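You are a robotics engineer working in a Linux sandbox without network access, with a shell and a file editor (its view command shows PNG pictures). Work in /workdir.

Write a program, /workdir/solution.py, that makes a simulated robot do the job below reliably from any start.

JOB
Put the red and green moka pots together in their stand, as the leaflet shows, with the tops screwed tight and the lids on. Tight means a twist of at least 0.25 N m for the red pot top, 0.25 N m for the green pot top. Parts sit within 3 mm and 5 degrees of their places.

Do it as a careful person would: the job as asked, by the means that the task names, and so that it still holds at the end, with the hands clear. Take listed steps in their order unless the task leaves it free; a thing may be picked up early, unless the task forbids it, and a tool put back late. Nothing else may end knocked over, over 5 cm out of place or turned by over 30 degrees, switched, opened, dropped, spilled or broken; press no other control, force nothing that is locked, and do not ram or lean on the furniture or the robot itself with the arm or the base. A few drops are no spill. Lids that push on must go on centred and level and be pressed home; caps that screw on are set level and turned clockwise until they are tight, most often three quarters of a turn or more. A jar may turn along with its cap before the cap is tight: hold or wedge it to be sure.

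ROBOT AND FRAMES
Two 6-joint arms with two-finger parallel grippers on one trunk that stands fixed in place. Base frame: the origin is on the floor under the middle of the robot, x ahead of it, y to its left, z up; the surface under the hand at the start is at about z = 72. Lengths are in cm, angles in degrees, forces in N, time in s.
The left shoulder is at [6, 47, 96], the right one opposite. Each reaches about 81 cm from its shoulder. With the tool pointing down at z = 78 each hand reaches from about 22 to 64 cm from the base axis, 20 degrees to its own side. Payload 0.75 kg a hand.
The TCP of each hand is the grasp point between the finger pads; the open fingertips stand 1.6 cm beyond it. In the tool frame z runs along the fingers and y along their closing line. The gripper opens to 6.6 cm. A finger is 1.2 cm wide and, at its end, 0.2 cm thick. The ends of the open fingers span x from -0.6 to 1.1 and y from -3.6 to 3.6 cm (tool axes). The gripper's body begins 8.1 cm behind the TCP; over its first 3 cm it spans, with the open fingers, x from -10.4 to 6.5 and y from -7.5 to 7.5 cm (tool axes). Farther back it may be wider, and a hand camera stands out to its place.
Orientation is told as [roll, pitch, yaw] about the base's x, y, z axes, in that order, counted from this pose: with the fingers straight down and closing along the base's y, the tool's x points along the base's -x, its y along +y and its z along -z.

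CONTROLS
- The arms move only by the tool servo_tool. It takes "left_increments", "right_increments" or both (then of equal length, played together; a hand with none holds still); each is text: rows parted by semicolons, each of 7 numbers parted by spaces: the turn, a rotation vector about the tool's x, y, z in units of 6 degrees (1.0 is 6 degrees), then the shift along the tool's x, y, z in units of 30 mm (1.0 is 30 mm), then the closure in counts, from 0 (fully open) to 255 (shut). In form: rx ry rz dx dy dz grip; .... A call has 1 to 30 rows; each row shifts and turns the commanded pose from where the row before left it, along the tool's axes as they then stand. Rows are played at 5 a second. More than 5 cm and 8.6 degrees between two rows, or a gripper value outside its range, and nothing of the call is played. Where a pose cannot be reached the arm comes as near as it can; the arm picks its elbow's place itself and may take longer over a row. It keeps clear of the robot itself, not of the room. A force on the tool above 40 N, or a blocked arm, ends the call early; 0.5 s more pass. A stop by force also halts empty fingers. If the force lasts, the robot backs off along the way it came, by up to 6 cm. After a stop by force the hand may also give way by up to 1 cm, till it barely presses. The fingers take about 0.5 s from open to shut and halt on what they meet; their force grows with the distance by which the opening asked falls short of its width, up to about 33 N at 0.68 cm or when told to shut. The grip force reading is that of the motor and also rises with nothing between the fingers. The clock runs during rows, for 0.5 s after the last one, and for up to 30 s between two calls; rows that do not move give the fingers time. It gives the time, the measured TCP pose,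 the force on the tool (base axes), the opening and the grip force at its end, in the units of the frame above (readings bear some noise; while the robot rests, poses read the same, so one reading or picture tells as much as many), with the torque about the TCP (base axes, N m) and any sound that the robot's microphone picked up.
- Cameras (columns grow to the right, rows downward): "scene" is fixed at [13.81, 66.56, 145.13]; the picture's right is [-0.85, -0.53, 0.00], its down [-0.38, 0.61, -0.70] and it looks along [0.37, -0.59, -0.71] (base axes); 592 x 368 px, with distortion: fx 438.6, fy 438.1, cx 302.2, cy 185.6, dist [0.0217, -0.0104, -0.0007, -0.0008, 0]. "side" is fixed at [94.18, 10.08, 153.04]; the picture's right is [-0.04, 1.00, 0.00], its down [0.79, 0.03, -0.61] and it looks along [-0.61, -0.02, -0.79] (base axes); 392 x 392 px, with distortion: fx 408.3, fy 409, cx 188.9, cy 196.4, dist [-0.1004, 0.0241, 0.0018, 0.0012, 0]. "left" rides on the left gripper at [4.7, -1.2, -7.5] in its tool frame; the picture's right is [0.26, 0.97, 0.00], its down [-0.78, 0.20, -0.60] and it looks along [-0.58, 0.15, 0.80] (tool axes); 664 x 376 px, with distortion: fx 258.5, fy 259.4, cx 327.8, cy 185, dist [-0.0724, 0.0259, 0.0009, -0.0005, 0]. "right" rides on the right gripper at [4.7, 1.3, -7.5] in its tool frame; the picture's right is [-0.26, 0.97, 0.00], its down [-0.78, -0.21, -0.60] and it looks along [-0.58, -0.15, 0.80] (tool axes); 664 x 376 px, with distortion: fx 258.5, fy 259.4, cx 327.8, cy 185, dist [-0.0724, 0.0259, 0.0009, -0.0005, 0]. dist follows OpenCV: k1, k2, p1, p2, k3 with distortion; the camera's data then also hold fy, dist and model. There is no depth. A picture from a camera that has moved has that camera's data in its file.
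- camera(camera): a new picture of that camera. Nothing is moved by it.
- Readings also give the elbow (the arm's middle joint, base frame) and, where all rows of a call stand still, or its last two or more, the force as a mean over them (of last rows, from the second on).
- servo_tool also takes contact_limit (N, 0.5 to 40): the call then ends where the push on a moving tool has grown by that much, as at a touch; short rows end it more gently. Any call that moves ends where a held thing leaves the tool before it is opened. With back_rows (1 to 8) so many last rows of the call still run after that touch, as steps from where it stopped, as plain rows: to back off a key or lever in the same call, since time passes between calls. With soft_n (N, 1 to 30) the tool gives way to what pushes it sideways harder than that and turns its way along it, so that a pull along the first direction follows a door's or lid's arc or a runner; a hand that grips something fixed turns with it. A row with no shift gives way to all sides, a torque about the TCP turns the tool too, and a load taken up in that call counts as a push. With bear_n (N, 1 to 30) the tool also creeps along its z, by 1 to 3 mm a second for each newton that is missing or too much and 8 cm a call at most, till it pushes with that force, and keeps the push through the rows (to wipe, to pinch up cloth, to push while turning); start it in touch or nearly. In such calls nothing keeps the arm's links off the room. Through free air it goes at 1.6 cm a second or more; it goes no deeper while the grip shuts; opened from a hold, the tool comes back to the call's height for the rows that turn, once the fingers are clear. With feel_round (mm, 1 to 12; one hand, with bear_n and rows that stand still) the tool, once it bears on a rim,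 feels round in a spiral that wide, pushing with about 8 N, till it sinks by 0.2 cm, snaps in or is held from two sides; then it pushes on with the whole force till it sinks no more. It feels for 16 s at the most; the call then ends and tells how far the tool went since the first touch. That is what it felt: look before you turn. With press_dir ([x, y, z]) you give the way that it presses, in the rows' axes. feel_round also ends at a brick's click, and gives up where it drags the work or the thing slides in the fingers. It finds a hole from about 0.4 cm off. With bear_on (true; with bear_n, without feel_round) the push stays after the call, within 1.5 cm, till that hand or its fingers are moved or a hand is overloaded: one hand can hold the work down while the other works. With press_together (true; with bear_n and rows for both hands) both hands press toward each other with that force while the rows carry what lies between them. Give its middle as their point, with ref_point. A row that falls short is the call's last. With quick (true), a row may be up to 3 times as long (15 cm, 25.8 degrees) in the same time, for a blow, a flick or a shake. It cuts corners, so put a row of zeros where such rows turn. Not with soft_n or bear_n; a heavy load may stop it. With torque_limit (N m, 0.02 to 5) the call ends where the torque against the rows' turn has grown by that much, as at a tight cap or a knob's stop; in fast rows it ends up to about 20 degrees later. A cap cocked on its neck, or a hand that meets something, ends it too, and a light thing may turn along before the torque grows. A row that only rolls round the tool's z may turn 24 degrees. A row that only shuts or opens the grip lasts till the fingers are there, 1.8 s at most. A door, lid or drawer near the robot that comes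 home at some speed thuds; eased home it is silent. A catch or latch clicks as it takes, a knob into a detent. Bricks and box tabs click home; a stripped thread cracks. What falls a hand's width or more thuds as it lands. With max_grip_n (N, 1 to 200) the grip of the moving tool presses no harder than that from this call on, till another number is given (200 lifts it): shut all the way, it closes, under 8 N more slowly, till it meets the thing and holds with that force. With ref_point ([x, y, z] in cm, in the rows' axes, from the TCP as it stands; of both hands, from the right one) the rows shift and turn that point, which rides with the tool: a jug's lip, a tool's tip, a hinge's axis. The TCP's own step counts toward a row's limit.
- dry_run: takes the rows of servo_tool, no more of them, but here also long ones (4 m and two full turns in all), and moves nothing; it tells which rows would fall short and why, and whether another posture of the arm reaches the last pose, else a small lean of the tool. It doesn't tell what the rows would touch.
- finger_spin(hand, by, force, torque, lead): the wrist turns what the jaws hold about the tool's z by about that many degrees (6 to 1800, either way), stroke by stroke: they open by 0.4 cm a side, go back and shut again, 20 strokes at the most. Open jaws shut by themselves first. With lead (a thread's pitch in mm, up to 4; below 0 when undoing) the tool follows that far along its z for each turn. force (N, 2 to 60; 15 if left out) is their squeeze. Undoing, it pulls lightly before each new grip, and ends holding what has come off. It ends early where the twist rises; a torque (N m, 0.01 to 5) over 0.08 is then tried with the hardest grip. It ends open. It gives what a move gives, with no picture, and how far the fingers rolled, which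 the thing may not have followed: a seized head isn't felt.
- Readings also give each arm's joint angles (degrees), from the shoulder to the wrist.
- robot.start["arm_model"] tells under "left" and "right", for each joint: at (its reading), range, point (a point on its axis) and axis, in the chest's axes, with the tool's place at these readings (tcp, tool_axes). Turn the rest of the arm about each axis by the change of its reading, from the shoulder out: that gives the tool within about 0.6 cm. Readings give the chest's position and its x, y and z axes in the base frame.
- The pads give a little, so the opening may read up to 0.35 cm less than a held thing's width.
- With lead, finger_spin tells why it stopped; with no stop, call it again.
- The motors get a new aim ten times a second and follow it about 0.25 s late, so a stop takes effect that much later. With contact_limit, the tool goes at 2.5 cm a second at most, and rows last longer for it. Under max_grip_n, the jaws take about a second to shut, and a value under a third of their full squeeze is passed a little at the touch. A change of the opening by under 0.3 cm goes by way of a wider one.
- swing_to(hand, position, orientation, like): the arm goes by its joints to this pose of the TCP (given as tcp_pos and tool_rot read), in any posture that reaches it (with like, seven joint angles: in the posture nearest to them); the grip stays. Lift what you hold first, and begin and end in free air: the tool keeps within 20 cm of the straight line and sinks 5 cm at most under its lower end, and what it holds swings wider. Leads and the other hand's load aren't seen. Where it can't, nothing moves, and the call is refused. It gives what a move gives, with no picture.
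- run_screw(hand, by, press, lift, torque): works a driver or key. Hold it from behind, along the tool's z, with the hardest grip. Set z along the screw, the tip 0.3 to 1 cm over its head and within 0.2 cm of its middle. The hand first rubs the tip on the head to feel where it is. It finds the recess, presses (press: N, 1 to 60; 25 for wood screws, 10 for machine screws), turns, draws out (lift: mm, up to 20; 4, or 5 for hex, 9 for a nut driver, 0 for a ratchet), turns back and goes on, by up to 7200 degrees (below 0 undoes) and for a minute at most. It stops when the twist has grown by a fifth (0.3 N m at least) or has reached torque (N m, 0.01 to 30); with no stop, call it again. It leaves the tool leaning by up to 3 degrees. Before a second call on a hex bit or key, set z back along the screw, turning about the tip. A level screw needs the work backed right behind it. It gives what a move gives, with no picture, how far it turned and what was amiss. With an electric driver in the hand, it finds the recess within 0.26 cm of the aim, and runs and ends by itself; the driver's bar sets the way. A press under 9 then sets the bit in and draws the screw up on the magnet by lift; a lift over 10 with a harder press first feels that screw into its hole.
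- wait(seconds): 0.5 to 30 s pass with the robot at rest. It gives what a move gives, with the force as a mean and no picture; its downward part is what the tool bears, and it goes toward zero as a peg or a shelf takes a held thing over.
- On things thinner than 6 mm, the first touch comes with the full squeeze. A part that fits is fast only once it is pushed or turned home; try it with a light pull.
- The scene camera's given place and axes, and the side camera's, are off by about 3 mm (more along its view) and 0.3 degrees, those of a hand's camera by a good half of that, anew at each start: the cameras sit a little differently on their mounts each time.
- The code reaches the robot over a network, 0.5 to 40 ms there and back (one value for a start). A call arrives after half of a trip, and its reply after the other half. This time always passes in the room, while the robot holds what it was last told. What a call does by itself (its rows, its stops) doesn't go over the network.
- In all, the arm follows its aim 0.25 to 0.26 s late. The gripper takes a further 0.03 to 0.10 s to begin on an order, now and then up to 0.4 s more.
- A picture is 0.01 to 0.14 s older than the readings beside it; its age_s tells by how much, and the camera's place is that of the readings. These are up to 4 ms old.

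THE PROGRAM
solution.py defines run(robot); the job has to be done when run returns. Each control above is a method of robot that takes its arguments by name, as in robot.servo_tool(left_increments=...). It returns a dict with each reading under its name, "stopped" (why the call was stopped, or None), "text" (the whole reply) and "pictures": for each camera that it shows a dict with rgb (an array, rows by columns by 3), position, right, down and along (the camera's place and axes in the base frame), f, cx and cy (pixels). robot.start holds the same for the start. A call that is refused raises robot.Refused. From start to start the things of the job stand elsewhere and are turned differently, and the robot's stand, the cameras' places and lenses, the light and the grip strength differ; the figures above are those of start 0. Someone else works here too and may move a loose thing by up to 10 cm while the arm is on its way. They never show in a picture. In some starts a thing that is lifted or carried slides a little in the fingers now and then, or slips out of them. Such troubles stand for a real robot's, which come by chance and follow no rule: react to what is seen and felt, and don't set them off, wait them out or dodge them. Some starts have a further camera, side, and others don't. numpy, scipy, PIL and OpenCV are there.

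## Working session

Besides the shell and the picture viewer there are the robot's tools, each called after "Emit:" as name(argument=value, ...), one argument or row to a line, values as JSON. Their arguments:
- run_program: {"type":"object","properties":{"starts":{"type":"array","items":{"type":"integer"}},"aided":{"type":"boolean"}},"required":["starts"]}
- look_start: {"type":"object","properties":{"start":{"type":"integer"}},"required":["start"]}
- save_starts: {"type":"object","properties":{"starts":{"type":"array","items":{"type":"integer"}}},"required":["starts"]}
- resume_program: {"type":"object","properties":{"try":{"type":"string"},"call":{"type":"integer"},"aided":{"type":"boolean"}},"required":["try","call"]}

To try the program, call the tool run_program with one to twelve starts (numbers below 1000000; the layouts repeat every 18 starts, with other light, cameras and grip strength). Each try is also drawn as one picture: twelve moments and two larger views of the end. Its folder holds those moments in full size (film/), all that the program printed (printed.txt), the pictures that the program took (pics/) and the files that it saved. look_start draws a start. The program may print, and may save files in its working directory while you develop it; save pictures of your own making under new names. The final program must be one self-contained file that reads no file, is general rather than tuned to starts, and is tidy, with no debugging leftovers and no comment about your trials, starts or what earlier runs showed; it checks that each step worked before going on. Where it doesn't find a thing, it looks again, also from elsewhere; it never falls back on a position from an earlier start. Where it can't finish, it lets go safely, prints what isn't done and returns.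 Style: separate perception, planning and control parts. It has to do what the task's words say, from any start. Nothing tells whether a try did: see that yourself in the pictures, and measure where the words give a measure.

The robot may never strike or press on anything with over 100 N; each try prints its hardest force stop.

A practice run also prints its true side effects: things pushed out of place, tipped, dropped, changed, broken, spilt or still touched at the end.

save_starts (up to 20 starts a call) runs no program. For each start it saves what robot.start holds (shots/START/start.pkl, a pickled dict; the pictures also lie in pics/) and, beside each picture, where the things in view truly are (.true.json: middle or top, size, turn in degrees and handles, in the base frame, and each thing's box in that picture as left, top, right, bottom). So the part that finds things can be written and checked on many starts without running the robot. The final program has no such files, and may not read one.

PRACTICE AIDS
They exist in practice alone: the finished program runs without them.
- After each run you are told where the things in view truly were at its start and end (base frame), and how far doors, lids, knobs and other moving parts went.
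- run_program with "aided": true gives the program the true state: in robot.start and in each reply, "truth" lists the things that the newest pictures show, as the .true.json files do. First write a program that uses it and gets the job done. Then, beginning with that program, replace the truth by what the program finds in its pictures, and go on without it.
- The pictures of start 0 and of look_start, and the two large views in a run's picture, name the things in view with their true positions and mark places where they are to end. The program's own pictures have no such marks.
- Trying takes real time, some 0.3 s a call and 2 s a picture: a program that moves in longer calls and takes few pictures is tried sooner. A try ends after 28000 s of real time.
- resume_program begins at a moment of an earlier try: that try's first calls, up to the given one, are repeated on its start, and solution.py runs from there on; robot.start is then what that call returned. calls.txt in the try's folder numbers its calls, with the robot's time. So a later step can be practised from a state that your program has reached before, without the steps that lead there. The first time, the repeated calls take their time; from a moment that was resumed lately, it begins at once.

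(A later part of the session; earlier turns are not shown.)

```bash
cd /workdir; cat src/b_view.py src/c_calib.py
```

```text
# ======================================================================================
# Perception: pictures and edges
# ======================================================================================

# Outline of the finger on the tool's +y side, with y counted from its pad.
FINGER_OUTLINE = np.array(
    [(x, y, 1.65) for x in (-0.6, 0.8) for y in (0.0, 0.3)]
    + [(x, y, -3.7) for x in (-2.9, 1.3) for y in (0.3, 2.2)]
    + [(1.9, 1.2, -3.7), (1.9, 2.6, -3.7)]
    + [(x, y, -6.0) for x in (-3.5, 1.6) for y in (0.3, 4.0)])


def sample(image, pixels):
    """Bilinear samples of an image at an array of (column, row) places."""
    flat = np.asarray(pixels, np.float32).reshape(-1, 2)
    padded = np.vstack([flat, np.zeros((-len(flat) % 512, 2), np.float32)]).reshape(-1, 512, 2)
    values = cv2.remap(image, padded, None, cv2.INTER_LINEAR, borderMode=cv2.BORDER_CONSTANT)
    values = values.reshape(-1, *image.shape[2:])[:len(flat)]
    return values.reshape(pixels.shape[:-1] + image.shape[2:])


class View:
    """A picture and the camera that took it."""

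    def __init__(self, picture):
        self.rgb = np.ascontiguousarray(picture["rgb"])
        self.focal = np.array([picture["f"], picture.get("fy", picture["f"])], float)
        self.middle = np.array([picture["cx"], picture["cy"]], float)
        self.distortion = np.array(picture.get("dist", np.zeros(5)), float)
        axes = nearest_rotation(np.array([picture[k] for k in ("right", "down", "along")]).T)
        self.camera = Pose(np.array(picture["position"], float), axes)
        self.tone = cv2.GaussianBlur(self.rgb.astype(np.float32) / 255, (0, 0), 0.6) ** 0.7
        self.free = np.zeros(self.rgb.shape[:2], np.float32)  # 1 where the picture shows the room
        self.free[4:-4, 4:-4] = 1

    def hide(self, points):
        """Leaves the convex thing with these corner points out of the picture's free part."""
        hull = cv2.convexHull(self.project(points).round().astype(np.int32))
        cv2.fillConvexPoly(self.free, hull, 0)
        cv2.polylines(self.free, [hull], True, 0, 6)

    def project(self, points):
        local = self.camera.to_local(points)
        depth = np.maximum(local[..., 2], 0.05)
        x, y = local[..., 0] / depth, local[..., 1] / depth
        r2 = np.minimum(x * x + y * y, 9.0)
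        k1, k2, p1, p2, k3 = self.distortion
        gain = 1 + r2 * (k1 + r2 * (k2 + r2 * k3))
        bent = np.stack([x * gain + 2 * p1 * x * y + p2 * (r2 + 2 * x * x),
                         y * gain + p1 * (r2 + 2 * y * y) + 2 * p2 * x * y], -1)
        return np.clip(bent * self.focal + self.middle, -4000, 4000)

    def undistort(self, pixels):
        matrix = np.diag(np.r_[self.focal, 1.0])
        matrix[:2, 2] = self.middle
        pixels = np.asarray(pixels, float).reshape(-1, 1, 2)
        flat = cv2.undistortPointsIter(pixels, matrix, self.distortion, None, None, (3, 30, 1e-8))
        return flat.reshape(-1, 2)

    def sees(self, points):
        return sample(self.free, self.project(points)) > 0.99

    def normals(self, points, tangents):
        """Pixels of points on a curve and the curve's normals in the picture."""
        pixels = self.project(points)
        along = self.project(points + 0.01 * tangents) - pixels
        along /= norm(along, axis=-1, keepdims=True) + 1e-12
        return pixels, np.stack([-along[..., 1], along[..., 0]], -1)

    def trace(self, points, tangents, reach):
        """Looks for the edge within `reach` pixels of each point on a curve."""
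        pixels, normals = self.normals(points, tangents)
        steps = np.arange(-reach - 0.75, reach + 0.8, 0.25)
        profile = sample(self.tone, pixels[:, None] + steps[:, None] * normals[:, None])
        change, steps = profile[:, 4:] - profile[:, :-4], steps[2:-2]
        strength = norm(change, axis=2)
        peak = np.zeros(strength.shape, bool)
        peak[:, 1:-1] = (strength[:, 1:-1] >= strength[:, :-2]) & (strength[:, 1:-1] > strength[:, 2:])
        merit = peak * np.sqrt(strength) * np.exp(-0.5 * (steps / reach) ** 2)
        rows, best = np.arange(len(points)), np.clip(merit.argmax(1), 1, len(steps) - 2)
        before, top, after = (strength[rows, best + k] for k in (-1, 0, 1))
        fine = np.clip(0.5 * (before - after) / (before - 2 * top + after - 1e-9), -1, 1)
        visible = sample(self.free, pixels) > 0.99
        found = visible & (merit.max(1) > 0)
        slope = np.stack([((self.project(points + 0.01 * axis) - pixels) * normals).sum(1) / 0.01
                          for axis in np.eye(3)], 1)
        return Trace(steps[best] + 0.25 * fine, slope, top * found, np.sign(change[rows, best].sum(1)), visible)


class HandView(View):
    """A hand camera's picture, with the arm's readings when it was taken."""

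    def __init__(self, picture, side, joints, read_tool, opening):
        super().__init__(picture)
        self.side, self.joints, self.tool = side, joints, read_tool
        self.mount = Pose(read_tool.to_local(self.camera.point), read_tool.axes.T @ self.camera.axes)
        for sign in (1, -1):
            self.hide(read_tool.to_world((FINGER_OUTLINE + [0, opening / 2, 0]) * [1, sign, 1]))


@dataclass
class Trace:
    offset: np.ndarray    # pixels from each point to its edge
    slope: np.ndarray     # pixels that the point moves that way for a cm along x, y and z
    strength: np.ndarray
    sign: np.ndarray      # 1 where the picture gets brighter that way
    visible: np.ndarray


def edge_weights(strength, miss, reach):
    return strength ** 2 / (strength ** 2 + 0.04 ** 2) / (1 + (miss / (0.4 * reach)) ** 2) ** 2


@dataclass
class Outline:
    """Edges of a thing as points with tangents, in the thing's own frame."""
    points: np.ndarray
    tangents: np.ndarray

    @staticmethod
    def rings(rings, spacing=0.2):
        points, tangents = [], []
        for radius, height in rings:
            count = max(16, int(2 * np.pi * radius / spacing))
            angle = np.arange(count) * 2 * np.pi / count
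            cos, sin, one = np.cos(angle), np.sin(angle), np.ones(count)
            points.append(np.c_[radius * cos, radius * sin, height * one])
            tangents.append(np.c_[-sin, cos, 0 * one])
        return Outline(np.vstack(points), np.vstack(tangents))

    @staticmethod
    def lines(lines, height, spacing=0.2):
        points, tangents = [], []
        for start, end in np.array(lines, float):
            count = max(1, int(norm(end - start) / spacing))
            share = (np.arange(count)[:, None] + 0.5) / count
            points.append(np.c_[start + share * (end - start), np.full(count, height)])
            tangents.append(np.tile(np.r_[(end - start) / norm(end - start), 0.0], (count, 1)))
        return Outline(np.vstack(points), np.vstack(tangents))

    @staticmethod
    def rectangle(length, width, height, spacing):
        corners = np.array([(1, 1), (-1, 1), (-1, -1), (1, -1)]) * [length / 2, width / 2]
        return Outline.lines(list(zip(corners, np.roll(corners, -1, 0))), height, spacing)

    def shifted(self, shift):
        return Outline(self.points + shift, self.tangents)

    def __add__(self, other):
        return Outline(np.vstack([self.points, other.points]), np.vstack([self.tangents, other.tangents]))


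@dataclass
class Fit:
    pose: Pose
    support: float  # share of the visible outline that lies on an edge
    seen: float     # share of the outline that is visible


def edge_scores(views, points, tangents):
    """How well each row of points, with their tangents, lies on edges in the views."""
    total, count = 0.0, 0.0
    for view in views:
        pixels, normals = view.normals(points, tangents)
        soft = cv2.GaussianBlur(view.tone, (0, 0), 1.0)
        slope_x, slope_y = (sample(cv2.Sobel(soft, -1, *order), pixels) for order in ((1, 0), (0, 1)))
        across = norm(slope_x * normals[..., :1] + slope_y * normals[..., 1:], axis=-1)
        along = norm(slope_x * normals[..., 1:] - slope_y * normals[..., :1], axis=-1)
        visible = sample(view.free, pixels) > 0.99
        total = total + (visible * (across - 2 * along).clip(0) / (across + 0.25)).sum(1)
        count = count + visible.sum(1)
    return total / (count + 0.25 * points.shape[1])


def search_outline(views, outline, pose, span, step=0.1):
    """The level shift of `pose`, within `span`, at which the outline lies best on edges."""
    ticks = np.arange(-span, span + 1e-6, step)
    shifts = np.stack(np.meshgrid(ticks, ticks, [0.0]), -1).reshape(-1, 1, 3)
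    scores = edge_scores(views, pose.to_world(outline.points[::2]) + shifts, outline.tangents[::2] @ pose.axes.T)
    return pose.shifted(shifts[np.argmax(scores), 0])


def fit_outline(views, outline, pose, spread, reaches=(4, 3, 2, 1.5, 1.5)):
    """Refines `pose` so that the outline lies on the edges in the views.

    `spread` is how far the pose may be off: three shifts and three turns along its own axes.
    Bright things bleed into dark ones in a picture; that shift is fitted along with the pose.
    """
    start, bleed = pose, 0.1
    frame = np.kron(np.eye(2), start.axes)
    prior = np.zeros((7, 7))
    prior[:6, :6] = frame @ np.diag(1 / np.square(spread)) @ frame.T
    prior[6, 6] = 1 / 0.1 ** 2
    for reach in reaches:
        points, tangents = pose.to_world(outline.points), outline.tangents @ pose.axes.T
        traces = [view.trace(points, tangents, reach) for view in views]
        rows = np.vstack([np.c_[trace.slope, np.cross(points - pose.point, trace.slope), -trace.sign]
                          for trace in traces])
        offset = np.concatenate([trace.offset for trace in traces])
        strength = np.concatenate([trace.strength for trace in traces])
        wanted = np.r_[pose.error_to(start), 0.1]
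        step = np.r_[np.zeros(6), bleed]
        for _ in range(4):
            weighted = rows.T * edge_weights(strength, offset - rows @ step, reach)
            step = np.linalg.solve(weighted @ rows + prior, weighted @ offset + prior @ wanted)
        pose, bleed = Pose(pose.point + step[:3], turn(step[3:6]) @ pose.axes), step[6]
    visible = np.concatenate([trace.visible for trace in traces])
    hits = (np.abs(offset - rows @ step) < 0.6) & (strength > 0.025)
    return Fit(pose, hits.sum() / max(visible.sum(), 1), visible.mean())


# ======================================================================================
# Perception: where the hands truly are
# ======================================================================================

EDGE_WEIGHT = 0.5  # of a point on an edge, whose errors are shared with its neighbours


class Calibration:
    """What an arm's readings are off by: its joints' zeros and its camera's seat."""

    SPREAD = np.r_[rad([1.0, 1.0, 1.0, 3.0, 3.0, 3.0]), [0.17] * 3, rad([0.17] * 3)]

    def __init__(self, chain):
        self.chain, self.values = chain, np.zeros(12)

    @property
    def offsets(self):
        return self.values[:6]

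    def tool(self, joints):
        return self.chain.pose(joints + self.offsets)

    def place(self, view):
        """Sets the view's camera pose. Returns how that pose changes with the values."""
        tool, jacobian, _ = self.chain.state(view.joints + self.offsets)
        view.tool = tool
        view.camera = Pose(tool.to_world(view.mount.point + self.values[6:9]),
                           tool.axes @ turn(self.values[9:]) @ view.mount.axes)
        jacobian[:3] += np.cross(jacobian[3:].T, view.camera.point - tool.point).T
        return np.hstack([jacobian, np.kron(np.eye(2), tool.axes)])


def find_features(view):
    """Undistorted places and descriptors of the distinct spots in a view."""
    grey = (np.sqrt(cv2.cvtColor(view.rgb, cv2.COLOR_RGB2GRAY) / 255) * 255).astype(np.uint8)
    mask = cv2.erode(view.free.astype(np.uint8), np.ones((9, 9), np.uint8))
    sift = cv2.SIFT_create(nfeatures=1500, contrastThreshold=0.015, enable_precise_upscale=True)
    spots, descriptors = sift.detectAndCompute(grey, mask)
    if len(spots) < 2:
        return np.zeros((2, 2)), np.zeros((2, 128), np.float32)
    return view.undistort([spot.pt for spot in spots]), np.sqrt(descriptors / descriptors.sum(1, keepdims=True))


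def match_features(first, second):
    """Index pairs of the spots that two views share."""
    likeness = first[1] @ second[1].T
    ours, theirs = np.arange(len(likeness)), likeness.argmax(1)
    best, mutual = likeness[ours, theirs], likeness.argmax(0)[theirs] == ours
    likeness[ours, theirs] = 0
    pairs = np.c_[ours, theirs][mutual & (1 - best < 0.5 * (1 - likeness.max(1)))]
    if len(pairs) < 12:
        return []
    _, agree = cv2.findEssentialMat(first[0][pairs[:, 0]], second[0][pairs[:, 1]], np.eye(3),
                                    cv2.RANSAC, 0.999, 0.004)
    return pairs[agree.ravel() > 0] if agree is not None and agree.sum() >= 12 else []


def find_tracks(views):
    """Spots seen in three or more views: for each sighting its spot, its view and its place."""
    features = [find_features(view) for view in views]
    owner = np.concatenate([[i] * len(places) for i, (places, _) in enumerate(features)])
    first = np.searchsorted(owner, np.arange(len(views)))
    links = np.array([(first[i] + ours, first[j] + theirs) for i in range(len(views)) for j in range(i)
                      for ours, theirs in match_features(features[i], features[j])]).reshape(-1, 2)
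    graph = sparse.coo_matrix((np.ones(len(links)), links.T), (len(owner),) * 2)
    count, spot = csgraph.connected_components(graph, directed=False)
    sightings = np.bincount(spot)
    distinct_views = np.bincount(np.unique(np.c_[spot, owner], axis=0)[:, 0], minlength=count)
    keep = ((sightings >= 3) & (sightings == distinct_views))[spot]
    places = np.vstack([places for places, _ in features])
    return np.unique(spot[keep], return_inverse=True)[1], owner[keep], places[keep]


def calibrate(views, calibrations):
    """Fits the arms' calibrations so that the views agree on the spots that they share.

    Returns how firmly that fixes the calibrations' values, as an information matrix.
    """
    sides = list(calibrations)
    prior = np.tile(1 / Calibration.SPREAD ** 2, len(sides))
    spot, owner, places = find_tracks(views)
    if len(spot) == 0:
        return np.diag(prior)
    gather = sparse.csr_matrix((np.ones(len(spot)), (spot, np.arange(len(spot)))))

    def per_spot(values):
        return (gather @ values.reshape(len(spot), -1)).reshape(-1, *values.shape[1:])

    def cameras():
        slopes = np.zeros((len(views), 6, len(sides), 12))
        for slope, view in zip(slopes, views):
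            slope[:, sides.index(view.side)] = calibrations[view.side].place(view)
        return (np.array([view.camera.point for view in views])[owner],
                np.array([view.camera.axes for view in views])[owner],
                slopes.reshape(len(views), 6, -1)[owner])

    def triangulate(centres, axes):
        rays = np.einsum("nij,nj->ni", axes, np.c_[places, np.ones(len(places))])
        rays /= norm(rays, axis=1)[:, None]
        across = np.eye(3) - rays[:, :, None] * rays[:, None]
        guess = centres + 35.0 * rays
        return np.linalg.solve(per_spot(across + 1e-4 * np.eye(3)),
                               per_spot(across @ centres[..., None] + 1e-4 * guess[..., None]))[..., 0]

    focal = views[0].focal[0]
    for round_ in range(26):
        centres, axes, slopes = cameras()
        if round_ in (0, 4, 8):
            points = triangulate(centres, axes)
        offset = points[spot] - centres
        local = np.einsum("nji,nj->ni", axes, offset)
        depth = np.maximum(local[:, 2:], 1.0)
        miss = (local[:, :2] / depth - places) * focal
        weight = (local[:, 2] > 4) / (1 + (miss ** 2).sum(1) / max(0.6, 30 * 0.75 ** round_) ** 2) / 0.6
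        by_local = np.concatenate([np.tile(np.eye(2), (len(spot), 1, 1)), (-local[:, :2] / depth)[..., None]], 2)
        by_point = by_local @ axes.transpose(0, 2, 1) * (focal * weight / depth[:, 0])[:, None, None]
        by_values = np.concatenate([-by_point, np.cross(by_point, offset[:, None])], 2) @ slopes
        weighted = (miss * weight[:, None])[..., None]
        transposed = by_point.transpose(0, 2, 1)
        inverse = np.linalg.inv(per_spot(transposed @ by_point) + 1e-3 * np.eye(3))
        coupling, pull = per_spot(transposed @ by_values), per_spot(transposed @ weighted)
        rows, shared = by_values.reshape(-1, len(prior)), (inverse @ coupling).reshape(-1, len(prior))
        values = np.concatenate([calibrations[side].values for side in sides])
        information = rows.T @ rows - coupling.reshape(shared.shape).T @ shared + np.diag(prior)
        step = -np.linalg.solve(information, rows.T @ weighted.ravel() - shared.T @ pull.ravel() + prior * values)
        points -= (inverse @ (pull + coupling @ step[:, None]))[..., 0]
        for side, part in zip(sides, (values + step).reshape(-1, 12)):
            calibrations[side].values = part
    cameras()
    return information


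def refine(views, calibrations, information, things):
    """Fits the calibrations and the things' places together, to the things' edges in the views.

    The things stay upright and keep their heights over one another.
    """
    sides, count = list(calibrations), len(information)
    prior = np.diag(np.r_[np.zeros(count), 1.0, 100.0, np.tile([1.0, 1.0, 100.0], len(things))])
    prior[:count, :count] = information
    total = np.zeros(len(prior))  # the change so far: values, height, bleed, each thing's x, y and yaw
    for reach in (4, 2.5, 1.5, 1.5):
        blocks, traces = [], []
        for view in views:
            by_values, first = calibrations[view.side].place(view), 12 * sides.index(view.side)
            for i, thing in enumerate(things):
                points = thing.pose.to_world(thing.outline.points)
                if view.sees(points).mean() < 0.3:
                    continue
                trace = view.trace(points, thing.outline.tangents @ thing.pose.axes.T, reach)
                block, slope = np.zeros((len(points), len(prior))), trace.slope
                block[:, first:first + 12] = -np.c_[slope, np.cross(points - view.camera.point, slope)] @ by_values
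                block[:, count:count + 2] = np.c_[slope[:, 2], -trace.sign]
                block[:, count + 2 + 3 * i:][:, :3] = np.c_[slope[:, :2], np.cross(points - thing.pose.point, slope)[:, 2]]
                blocks.append(block)
                traces.append(trace)
        rows, strength = np.vstack(blocks), np.concatenate([trace.strength for trace in traces])
        offset = np.concatenate([trace.offset for trace in traces]) - rows[:, count + 1] * total[count + 1]
        step = np.zeros(len(prior))
        for _ in range(3):
            weighted = rows.T * edge_weights(strength, offset - rows @ step, reach) * EDGE_WEIGHT
            step = np.linalg.solve(weighted @ rows + prior, weighted @ offset - prior @ total)
        total += step
        for side, change in zip(sides, step[:count].reshape(-1, 12)):
            calibrations[side].values += change
        for thing, (x, y, yaw) in zip(things, step[count + 2:].reshape(-1, 3)):
            thing.pose = thing.pose.turned(UP * yaw, thing.pose.point).shifted([x, y, step[count]])
    for view in views:
        calibrations[view.side].place(view)
```

```bash
cd /workdir; cat src/d_detect.py
```

```text
# ======================================================================================
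# Perception: finding the things
# ======================================================================================

BOARD_HEIGHT = 73.2  # about; it is measured
BOARD_OUTLINE = Outline.rectangle(*BOARD_SIZE, 0.0, 1.0)
STAND_OUTLINE = sum((Outline.rings([(radius, STAND_SIZE[2])]).shifted([along, 0, 0])
                     for along, radius in POCKETS.values()), Outline.rectangle(*STAND_SIZE, 0.3))

# Blueness, greenness and lightness, counted from the board's.
BOARD_TINT, WOOD, COFFEE = (0.0, 0.0, 0.0), (-0.5, -0.02, -0.05), (-0.75, -0.03, -0.15)
WHITE, DARK_METAL = (-0.2, 0.0, 0.27), (-0.2, 0.01, -0.3)
PAINT = {"large": (-0.75, -0.21, -0.1), "small": (-0.09, 0.21, -0.1)}
SHADED_PAINT = {"large": (-0.47, -0.11, -0.6), "small": (-0.18, 0.09, -0.6)}


def patches(shape):
    """What a part looks like from above: inner radius, outer radius, height and tint of its patches."""
    return {"boiler": [(0.0, 1.3, shape.height, DARK_METAL)],
            "funnel": [(0.0, 1.3, shape.rings[0][1], COFFEE)],
            "gasket": [(shape.radius - 0.5, shape.radius - 0.2, 0.8, WHITE), (0.0, 0.9, 0.55, BOARD_TINT)],
            "plate": [(0.7, 1.3, 0.15, WHITE)],
            "top": [(0.8, 2.0, shape.height, SHADED_PAINT[shape.size])],
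            "lid": [(1.2, 2.2, 0.8, PAINT[shape.size])]}[shape.kind]


@dataclass(eq=False)
class Thing:
    outline: Outline
    pose: Pose          # of its foot; a top's x axis points along its handle
    shape: Shape = None


def tints(tone):
    red, green, blue = np.moveaxis(np.log(tone + 0.05), -1, 0)
    return np.stack([blue - red, green - (red + blue) / 2, (red + green + blue) / 3], -1)


def likeness(tint, wanted):
    """From 1 for the wanted tint down to 0 for a very different one."""
    spread = np.array([0.07, 0.04, 0.35]) + [0.2, 0.25, 0.0] * np.abs(wanted)
    return 1 / (1 + (((tint - wanted) / spread) ** 2).sum(-1) / 4)


def balanced(views, board):
    """The views that show enough of the board, with their tints counted from the board's."""
    ticks = (np.arange(1 - size / 2, size / 2 - 0.9, 0.5) for size in BOARD_SIZE)
    points = board.to_world(np.stack(np.meshgrid(*ticks, [0.0]), -1).reshape(-1, 3))
    kept = []
    for view in views:
        tint = tints(view.tone)
        seen = sample(tint, view.project(points))[view.sees(points)]
        if len(seen) > 150:
            view.tint = np.float32(tint - np.median(seen[seen[:, 0] >= np.median(seen[:, 0])], axis=0))
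            kept.append(view)
    return kept


class Chart:
    """Views redrawn from straight above, as they meet level planes."""

    def __init__(self, views, middle, half_size, cell):
        self.views, self.cell, self.layers = views, cell, {}
        xs, ys = (centre + np.arange(-half, half + cell / 2, cell) for centre, half in zip(middle, half_size))
        self.grid = np.stack(np.meshgrid(xs, ys, [middle[2]], indexing="ij"), -1)[:, :, 0]

    def layer(self, height):
        """Sums over the views, at this height: their weights, tints and doubled edge directions."""
        height = round(height, 2)
        if height not in self.layers:
            coarse = cv2.resize(self.grid, None, fx=0.25, fy=0.25) + UP * height
            shares = [self.share(view, coarse) for view in self.views]
            self.layers[height] = np.dstack([sum(planes) for planes in zip(*shares)])
        return self.layers[height]

    def share(self, view, coarse):
        ray, size = view.camera.point - coarse, self.grid.shape[1::-1]
        sharpness = cv2.resize(np.float32(20 * ray[..., 2] / (ray ** 2).sum(2)).clip(0, 1), size)
        pixels = cv2.resize(np.float32(view.project(coarse)), size)
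        tone, free, tint = (cv2.remap(image, pixels, None, cv2.INTER_LINEAR)
                            for image in (view.tone, view.free, view.tint))
        weight, soft = (free > 0.99) * sharpness ** 2, cv2.GaussianBlur(tone, (5, 5), 0.8)
        by_x, by_y = (cv2.Sobel(soft, -1, *order, scale=1 / 8) for order in ((0, 1), (1, 0)))
        cos, sin = (cv2.transform(part, np.ones((1, 3))) for part in (by_x ** 2 - by_y ** 2, 2 * by_x * by_y))
        gain = weight / (cv2.magnitude(cos, sin) + 0.025 ** 2)
        return [weight, *(weight * plane for plane in cv2.split(tint)), gain * cos, gain * sin]

    def offsets(self, reach):
        ticks = np.arange(-math.ceil(reach / self.cell), math.ceil(reach / self.cell) + 1) * self.cell
        return np.meshgrid(ticks, ticks, indexing="ij")

    @staticmethod
    def gather(image, kernel):
        return cv2.filter2D(np.float32(image), -1, np.float32(kernel), borderType=cv2.BORDER_CONSTANT)

    def tint(self, height):
        sums = self.layer(height)
        return sums[..., 1:4] / (sums[..., :1] + 1e-4)

    def patch_tint(self, inner, outer, height):
        distance = np.hypot(*self.offsets(outer))
        kernel = (distance >= inner) & (distance <= outer)
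        sums = self.gather(self.layer(height)[..., :4], kernel / kernel.sum())
        return sums[..., 1:] / (sums[..., :1] + 1e-3)

    def ring_score(self, radius, height):
        """For each place: how much of a ring around it lies on edges, from -1 to 1."""
        x, y = self.offsets(radius + 3 * self.cell)
        kernel, angle = np.exp(-((np.hypot(x, y) - radius) / self.cell) ** 2), 2 * np.arctan2(y, x)
        kernel, sums = kernel / kernel.sum(), self.layer(height)
        edges = self.gather(sums[..., 4], kernel * np.cos(angle)) + self.gather(sums[..., 5], kernel * np.sin(angle))
        return edges / (self.gather(sums[..., 0], kernel) + 0.1)

    def part_score(self, shape, lift):
        """For each place: how much it looks as if this part stood there, `lift` over the board."""
        score = sum(radius * self.ring_score(radius, height + lift) for radius, height in shape.rings)
        score = score / sum(radius for radius, _ in shape.rings)
        if shape.kind == "plate":  # unlike a gasket, it has no hole
            score -= self.ring_score(shape.radius - 0.7, 0.15 + lift).clip(0)
        score = score.clip(0)
        for inner, outer, height, tint in patches(shape):
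            score = score * likeness(self.patch_tint(inner, outer, height + lift), tint)
        return score

    def best_box(self, merit, size, yaws):
        """The box in which the merit stands out most from the merit just around it, and by how much."""
        x, y = self.offsets(norm(size) / 2 + 3)
        scores = []
        for yaw in yaws:
            beyond = np.maximum(np.abs(x * math.cos(yaw) + y * math.sin(yaw)) - size[0] / 2,
                                np.abs(y * math.cos(yaw) - x * math.sin(yaw)) - size[1] / 2)
            inside, around = beyond < 0, (beyond > 0) & (beyond < 2)
            scores.append(self.gather(merit, inside / inside.sum() - around / around.sum()))
        which, row, column = np.unravel_index(np.argmax(scores), (len(yaws),) + merit.shape)
        return upright(self.grid[row, column], yaws[which]), np.max(scores)


def glimpse_board(views):
    """Where the blue board lies, roughly, or None. Its x axis points to the robot's left."""
    for view in views:
        view.tint = np.float32(tints(view.tone))
    chart = Chart(views, (45.0, 0.0, BOARD_HEIGHT), (35, 65), 0.5)
    blue, green, _ = cv2.split(chart.tint(0.0))
    pose, contrast = chart.best_box((blue - 2 * np.abs(green)).clip(0, 0.2), BOARD_SIZE, rad(np.arange(60, 121, 2)))
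    return pose if contrast > 0.02 else None


def find_board(views):
    pose = glimpse_board(views)
    if pose is None:
        return None
    fit = fit_outline(views, BOARD_OUTLINE, pose, [1, 1, 0.3, 1e-4, 1e-4, 0.03], reaches=(10, 6, 4, 3, 2))
    return Thing(BOARD_OUTLINE, fit.pose)


def find_stand(views, board):
    """The stand, with its x axis pointing from the large pocket to the small one, or None."""
    chart = Chart(balanced(views, board), board.point, (24, 34), 0.25)
    tint = chart.tint(STAND_SIZE[2])
    pose, _ = chart.best_box(likeness(tint, WOOD) * (1 - likeness(tint, BOARD_TINT)), STAND_SIZE[:2],
                             rad(np.arange(0, 180, 3)))
    fits = [fit_outline(chart.views, STAND_OUTLINE, pose.turned(UP * flip, pose.point),
                        [1, 1, 0.2, 1e-4, 1e-4, 0.05], reaches=(8, 5, 3, 2, 1.5)) for flip in (0, np.pi)]
    best = max(fits, key=lambda fit: fit.support)
    return Thing(STAND_OUTLINE, best.pose) if best.support > 0.4 else None


def handle_yaw(views, shape, foot):
    """The bearing of a top's handle, from the edges of its bar and of the spout opposite."""
    rim = shape.radius
    outline = Outline.lines([[(rim + 0.3, y), (rim + 2.0, y)] for y in (-0.38, 0.38)], shape.height - 1.0, 0.1)
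    outline += Outline.lines([[(-rim - 0.5, 0), (-rim + 0.1, y)] for y in (-0.85, 0.85)], shape.height, 0.1)
    yaws = rad(np.arange(0, 360, 1.5))
    axes = np.array([turn(UP * yaw).T for yaw in yaws])
    scores = edge_scores(views, foot + outline.points @ axes, outline.tangents @ axes)
    return yaws[ndimage.gaussian_filter1d(scores, 1.5, mode="wrap").argmax()]


def find_parts(views, board, shapes, taken=(), lifts=(0.0,)):
    """Those of the parts that show in the views, away from the things that are `taken`."""
    chart = Chart(balanced(views, board), board.point, (22, 33), 0.125)
    to_holder = np.min([norm(chart.grid - board.to_world(place), axis=2) for place in HOLDERS], axis=0)
    candidates = []
    for i, shape in enumerate(shapes):
        for lift in {*lifts, RAIL_HEIGHT * (shape.kind == "plate")}:
            score = chart.part_score(shape, lift) * (shape.kind == "funnel" or to_holder > 2.0)
            peaks = (score == ndimage.maximum_filter(score, 15)) & (score > 0.2)
            candidates += [(value, i, foot + UP * lift) for value, foot in zip(score[peaks], chart.grid[peaks])
                           if all(norm((foot - other.pose.point)[:2]) > other.shape.radius for other in taken)]
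    DEBUG.append([(v,shapes[i],f) for v,i,f in candidates])
    sites, feet, scores = [], {}, np.zeros((len(shapes), len(candidates)))
    for value, i, foot in sorted(candidates, key=lambda candidate: -candidate[0]):
        site = next((j for j, other in enumerate(sites) if norm((foot - other)[:2]) < 3.3), len(sites))
        if site == len(sites):
            sites.append(foot)
        if value > scores[i, site]:
            scores[i, site], feet[i, site] = value, foot
    found = {}
    for i, site in zip(*linear_sum_assignment(scores, maximize=True)):
        if scores[i, site] > 0.25:
            shape, outline = shapes[i], Outline.rings(shapes[i].rings)
            foot = fit_outline(chart.views, outline, upright(feet[i, site]), [0.3, 0.3, 0.02, 1e-4, 1e-4, 1e-4],
                               reaches=(3, 2, 1.5)).pose.point
            yaw = handle_yaw(chart.views, shape, foot) if shape.kind == "top" else 0.0
            found[shape] = Thing(outline, upright(foot, yaw), shape)
    return found
```

```bash
cd /workdir; cat src/p_plan.py
```

```text
# ======================================================================================
# Planning: what is where, and how the hands get there
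# ======================================================================================

OPEN_WIDTH, TIP_DEPTH = 6.6, 1.6
PAD = np.array([(x, 0.0, z) for x in np.linspace(-0.6, 0.7, 9) for z in np.linspace(-2.0, TIP_DEPTH, 25)])
LINE_OF_SIGHT = np.array([-0.35, 0.0, 0.94])  # the part of the picture that the fingers leave free
CAMERA_PLACE = np.array([4.7, 0.0, -7.5])
EASY_REACH = 56.5  # from the shoulder, for a hand that points straight down

# Aim ahead of the board's middle and toward the arm's own side; the hand's height; then in
# degrees its yaw from the arm's heading, its lean and its sideways tilt.
SURVEY = [(0, 16, 24, 0, -28, 0), (6, 16, 20, 55, -10, 12), (-4, 16, 24, 115, -15, 0),
          (-8, 4, 21, 60, -15, -15), (0, 0, 26, 0, -20, -10), (0, -14, 25, 0, -5, 0),
          (10, -4, 19, 15, 12, 15), (-6, 0, 20, -45, -5, 15), (-4, 14, 25, -120, -10, 10),
          (4, 16, 22, -60, -15, -15), (14, 16, 19, 0, 15, -12)]

# The lean in degrees that counts as one unit of trouble, and the trouble of setting a part down on the way.
EASY_LEAN = {"boiler": 12, "funnel": 14, "gasket": 11, "plate": 14, "top": 12, "lid": 16}
RELAY_COST = {"boiler": 4, "funnel": 12, "gasket": 3, "plate": 4, "top": 4, "lid": 3}


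def hand_points(opening):
    """Points on the outside of the fingers, the gripper's body and its camera, in the tool frame."""
    depths = (-6.0, -3.7, TIP_DEPTH)
    points = []
    for z in np.linspace(-6.0, TIP_DEPTH, 11):
        front, back, thick = (np.interp(z, depths, v) for v in ((-3.5, -2.9, -0.6), (1.9, 1.9, 0.9), (4, 2.6, 0.3)))
        points += [(x, sign * (opening / 2 + y), z) for x in np.linspace(front, back, 4)
                   for y in (0, thick) for sign in (1, -1)]
    points += [(x, y, -8.1) for x in np.linspace(-10.4, 6.5, 10) for y in np.linspace(-7.5, 7.5, 9)]
    points += [(x, y, -6.8) for x in (3.0, 5.0, 7.0) for y in np.linspace(-3.5, 3.5, 5)]
    return np.array(points)


def hull_points(shape):
    """Points round a part, in its own frame."""
    points = Outline.rings([(shape.radius, 0.0), (shape.radius, shape.rings[0][1]), (0.8, shape.height)], 0.8).points
    if shape.kind == "top":
        points = np.vstack([points, [(shape.radius + HANDLE_LENGTH, 0, z) for z in (2.0, shape.height)]])
    return points


def approach_opening(shape):
    return min(OPEN_WIDTH, shape.held_width + 1.5)


def hand_pose(shape, foot, yaw, lean):
    """Where the hand is when it holds the part that stands upright at `foot`."""
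    axes = hand_axes(yaw, lean)
    pad = PAD @ axes.T
    height = shape.tip_height - pad[:, 2].min()
    touching = np.abs(pad[:, 2] + height - shape.held_height) < 0.2
    return Pose(foot + at_height(-pad[touching].mean(0), height), axes)


class Obstacles:
    """Upright cylinders, each as x, y, radius and the height of its top."""

    def __init__(self, cylinders):
        self.cylinders = np.array(cylinders, float).reshape(-1, 4)

    def clearance(self, points):
        x, y, radius, top = self.cylinders[self.cylinders[:, 3] > points[:, 2].min() - 4].T
        gaps = np.maximum(np.hypot(points[:, :1] - x, points[:, 1:2] - y) - radius, points[:, 2:] - top)
        return gaps.min(initial=4.0)

    def headroom(self, points, aside):
        """How far the points are above whatever is under them or within `aside`."""
        x, y, radius, top = self.cylinders.T
        near = np.hypot(points[:, :1] - x, points[:, 1:2] - y) < radius + aside
        return (points[:, 2:] - top)[near].min(initial=np.inf)


class Bench:
    """What is known about the things."""

    def __init__(self, board, stand, parts):
        self.board, self.stand, self.parts, self.placed = board, stand, parts, set()
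        self.floor = board.pose.point[2]

    def stack(self, size):
        """The parts of a pot that are in their places, from the bottom up."""
        return [self.parts[SHAPES[kind, size]] for kind in KINDS if SHAPES[kind, size] in self.placed]

    def axis(self, size):
        stack = self.stack(size)
        return stack[0].pose.point if stack else self.stand.pose.to_world([POCKETS[size][0], 0, 0])

    def seat(self, shape):
        return at_height(self.axis(shape.size), self.floor + shape.seat)

    def move_stack(self, size, shift):
        for part in self.stack(size):
            part.pose = part.pose.shifted(at_height(shift, 0.0))

    def move_stand(self, pose):
        for shape in self.placed:
            self.parts[shape].pose = pose @ self.stand.pose.inverse @ self.parts[shape].pose
        self.stand.pose = pose

    def obstacles(self, without=()):
        cylinders = []

        def add(pose, places, radius, height):
            cylinders.extend((x, y, radius, z + height) for x, y, z in pose.to_world(np.array(places, float)))

        add(self.board.pose, HOLDERS, HOLDER_RADIUS, HOLDER_HEIGHT)
        add(self.board.pose, [np.add(rail, (0, y, 0)) for rail in RAILS for y in (-2, 0, 2)], 1.4, RAIL_HEIGHT)
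        if self.stand not in without:
            add(self.stand.pose, [(x, y, 0) for x in np.linspace(-9.3, 9.3, 11) for y in (-3, 0, 3)], 1.45, STAND_SIZE[2])
        for shape, part in self.parts.items():
            if part not in without:
                add(part.pose, [(0, 0, 0)], shape.radius, shape.height)
                if shape.kind == "top":
                    add(part.pose, [(shape.radius + x, 0, 0) for x in (0.7, 1.7, 2.7)], 0.7, shape.height - 0.4)
        return Obstacles(cylinders)

    def free_spots(self, part):
        """Places on the board where a part can be set down."""
        obstacles = self.obstacles([part])
        room = part.shape.radius + (HANDLE_LENGTH + 0.7 if part.shape.kind == "top" else 1.5)
        x, y, radius, _ = obstacles.cylinders.T
        spots = self.board.pose.to_world([(x, y, 0.0) for x in range(-22, 23, 2) for y in range(-12, 13, 2)])
        return [spot for spot in spots if (np.hypot(spot[0] - x, spot[1] - y) - radius).min() > room]


@dataclass
class Move:
    """How one hand takes a part and sets it down."""
    cost: float
    side: str
    lean: float
    pick_yaw: float
    place_yaw: float
    spot: np.ndarray = None  # where it is set down on the way, if it can't go straight to its seat


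class Planner:
    def __init__(self, chains, bench):
        self.chains, self.bench = chains, bench

    def best_yaw(self, side, shape, foot, lean, obstacles, handle=None):
        """The cost and the yaw of the best way to have the hand at a part that stands at `foot`."""
        chain, points, best = self.chains[side], hand_points(approach_opening(shape)), (np.inf, 0.0)
        for offset in sorted(range(-140, 141, 10), key=abs):
            yaw = chain.heading(foot) + rad(offset)
            cost = (offset / 90) ** 2 * (1 + (lean / rad(15)) ** 2)
            if handle is not None:
                askew = abs(wrap(2 * (yaw - handle))) / 2
                cost += (askew / rad(35)) ** 2 if askew < rad(45) else np.inf
            if cost >= best[0]:
                continue
            pose = hand_pose(shape, foot, yaw, lean)
            slack = min(chain.slack(pose), chain.slack(pose.shifted(UP * 10)) + 0.5)
            if slack > 1.3:
                clearance = obstacles.clearance(pose.to_world(points))
                if clearance > 0.2:
                    cost += 0.6 * max(0.0, 3.0 - slack) ** 2 + 3.0 * max(0.0, 1.3 - clearance) ** 2
                    best = min(best, (cost, yaw))
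        return best

    def direct_move(self, part, start, end):
        """The best move of a part from the pose `start` to the point `end` by one hand."""
        shape, bench = part.shape, self.bench
        obstacles = bench.obstacles([part, *bench.stack(shape.size)])
        handle = start.yaw if shape.kind == "top" and start is part.pose else None
        best = Move(np.inf, "", 0.0, 0.0, 0.0)
        for lean in range(0, 46, 3):
            for side in self.chains:
                cost = (lean / EASY_LEAN[shape.kind]) ** 2
                if cost < best.cost:
                    pick, pick_yaw = self.best_yaw(side, shape, start.point, rad(lean), obstacles, handle)
                    place, place_yaw = self.best_yaw(side, shape, end, rad(lean), obstacles)
                    if cost + pick + place < best.cost:
                        best = Move(cost + pick + place, side, rad(lean), pick_yaw, place_yaw)
        return best

    def lean_cost(self, shape, start, end):
        """A quick guess at the cost of a direct move, from the distances alone."""
        distance = min(max(norm((point - chain.shoulder)[:2]) for point in (start, end))
                       for chain in self.chains.values())
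        return (deg(math.asin(np.clip((distance - EASY_REACH) / 20, 0, 1))) / EASY_LEAN[shape.kind]) ** 2

    def move(self, part):
        """The next move that brings a part toward its seat, or None."""
        shape, seat = part.shape, self.bench.seat(part.shape)
        best, extra = self.direct_move(part, part.pose, seat), RELAY_COST[shape.kind]
        if best.cost > extra:
            spots = sorted(self.bench.free_spots(part), key=lambda spot: self.lean_cost(shape, part.pose.point, spot)
                           + self.lean_cost(shape, spot, seat))
            for spot in spots[:12]:
                first = self.direct_move(part, part.pose, spot)
                cost = extra + first.cost + self.direct_move(part, upright(spot), seat).cost
                if cost < best.cost:
                    best = replace(first, cost=cost, spot=spot)
        return best if np.isfinite(best.cost) else None

    def screwing_side(self, point):
        """The arm whose shoulder is nearest to a point, and how far that is."""
        distance, side = min((norm((point - chain.shoulder)[:2]), side) for side, chain in self.chains.items())
        return side, distance

    def stand_shift(self, home):
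        """The shift of the empty stand that brings it within easy reach, keeping it near `home`."""
        bench = self.bench
        obstacles = bench.obstacles([bench.stand])
        edge = bench.stand.pose.to_world(Outline.rectangle(*STAND_SIZE[:2], -1.0, 1.0).points)
        room = min(0.8, obstacles.clearance(edge) - 0.1)

        def cost(shift):
            distances = [self.screwing_side(bench.axis(size) + shift)[1] for size in SIZES]
            moves = [min(self.lean_cost(shape, part.pose.point, bench.axis(shape.size) + shift), RELAY_COST[shape.kind] + 1)
                     for shape, part in bench.parts.items()]
            astray = min(norm(shift), norm((bench.stand.pose.point + shift - home)[:2]))
            return (sum(2 * max(0.0, distance - EASY_REACH) ** 2 for distance in distances) + 0.5 * sum(moves)
                    + 2.0 * shift.any() + 0.2 * norm(shift) + 20 * max(0.0, astray - 4.0))

        ticks = np.arange(-10, 10.1, 0.5)
        for shift in sorted((np.array([x, y, 0.0]) for x in ticks for y in ticks), key=cost):
            if all(obstacles.clearance(edge + shift * share) >= room for share in np.linspace(0, 1, 8)):
                return shift
        return np.zeros(3)

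    def stand_grip(self, shift):
        """The side, pose and width of a pinch on the wall of one of the stand's pockets, or None."""
        stand, obstacles, options = self.bench.stand.pose, self.bench.obstacles([self.bench.stand]), []
        for along, radius in POCKETS.values():
            for outward, extent in (((0, 1, 0), STAND_SIZE[1] / 2), ((0, -1, 0), STAND_SIZE[1] / 2),
                                    ((np.sign(along), 0, 0), STAND_SIZE[0] / 2 - abs(along))):
                wall = stand.to_world(np.multiply(outward, (radius + extent) / 2) + [along, 0, POCKET_FLOOR + 0.25])
                for (side, chain), flip in itertools.product(self.chains.items(), (1, -1)):
                    axes = hand_axes(bearing(stand.axes @ outward) + flip * np.pi / 2)
                    poses = [Pose(wall + UP * TIP_DEPTH + shift * share, axes) for share in (0, 0.5, 1)]
                    clearance = min(obstacles.clearance(pose.to_world(hand_points(3.5))) for pose in poses)
                    slack = min(chain.slack(pose.shifted(UP * 8)) for pose in poses)
                    if clearance > 0.5 and slack > 1.0 and abs(chain.roll(poses[0])) < rad(150):
                        merit = min(clearance, 2) + 0.3 * min(slack, 5) - 0.3 * abs(chain.roll(poses[0]))
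                        options.append((merit, side, poses[0], extent - radius))
        return max(options, key=lambda option: option[0])[1:] if options else None

    def travel_height(self, side, start, end, points, without=()):
        """How high the TCP must be for these points of the tool frame to get from `start` over `end`."""
        obstacles, height = self.bench.obstacles(without), min(start.point[2], end.point[2])
        way = self.chains[side].line(*(Pose(at_height(pose.point, height), pose.axes) for pose in (start, end)), 1.5)
        swept = np.vstack([pose.to_world(points) for pose in way])
        return height + 2.0 - min(obstacles.headroom(swept, 1.5), swept[:, 2].min() - self.bench.floor)

    def peek_pose(self, side, goal, view, target):
        """A pose near `goal` from which the camera sees the target's points past what the hand holds."""
        chain, options = self.chains[side], []
        for back, aside in itertools.product((-3, -1.5, 0, 1.5), (-8, -6.5, -5, 0, 5, 6.5, 8)):
            shift = aside * goal.axes[:, 1] - back * level(hand_yaw(goal.axes))
            pose = goal.shifted(shift)
            if chain.slack(pose) > 0.8:
                seen = view.sees(view.tool.to_world(pose.to_local(target))).mean()
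                options.append((seen - 0.02 * norm(shift), pose))
        return max(options, key=lambda option: option[0])[1] if options else goal


def viewpoint(chain, aim, height, yaw, lean, tilt=0.0):
    """A pose from which the camera sees `aim`, drawn in toward the shoulder as far as needed."""
    mirror = np.sign(chain.shoulder[1])
    axes = hand_axes(chain.heading(aim) + mirror * rad(yaw), rad(lean)) @ turn([mirror * rad(tilt), 0, 0])
    sight, camera = axes @ LINE_OF_SIGHT, axes @ CAMERA_PLACE
    return chain.drawn_in(Pose(aim - camera + sight * (height + camera[2]) / sight[2], axes), 2.5)


def survey_poses(chain, middle):
    mirror = np.sign(chain.shoulder[1])
    return [viewpoint(chain, middle + [ahead, mirror * aside, 0], *rest) for ahead, aside, *rest in SURVEY]


def parking_pose(chain):
    return Pose(chain.shoulder + [24.0, 0.0, 4.0], hand_axes(0.0))
```

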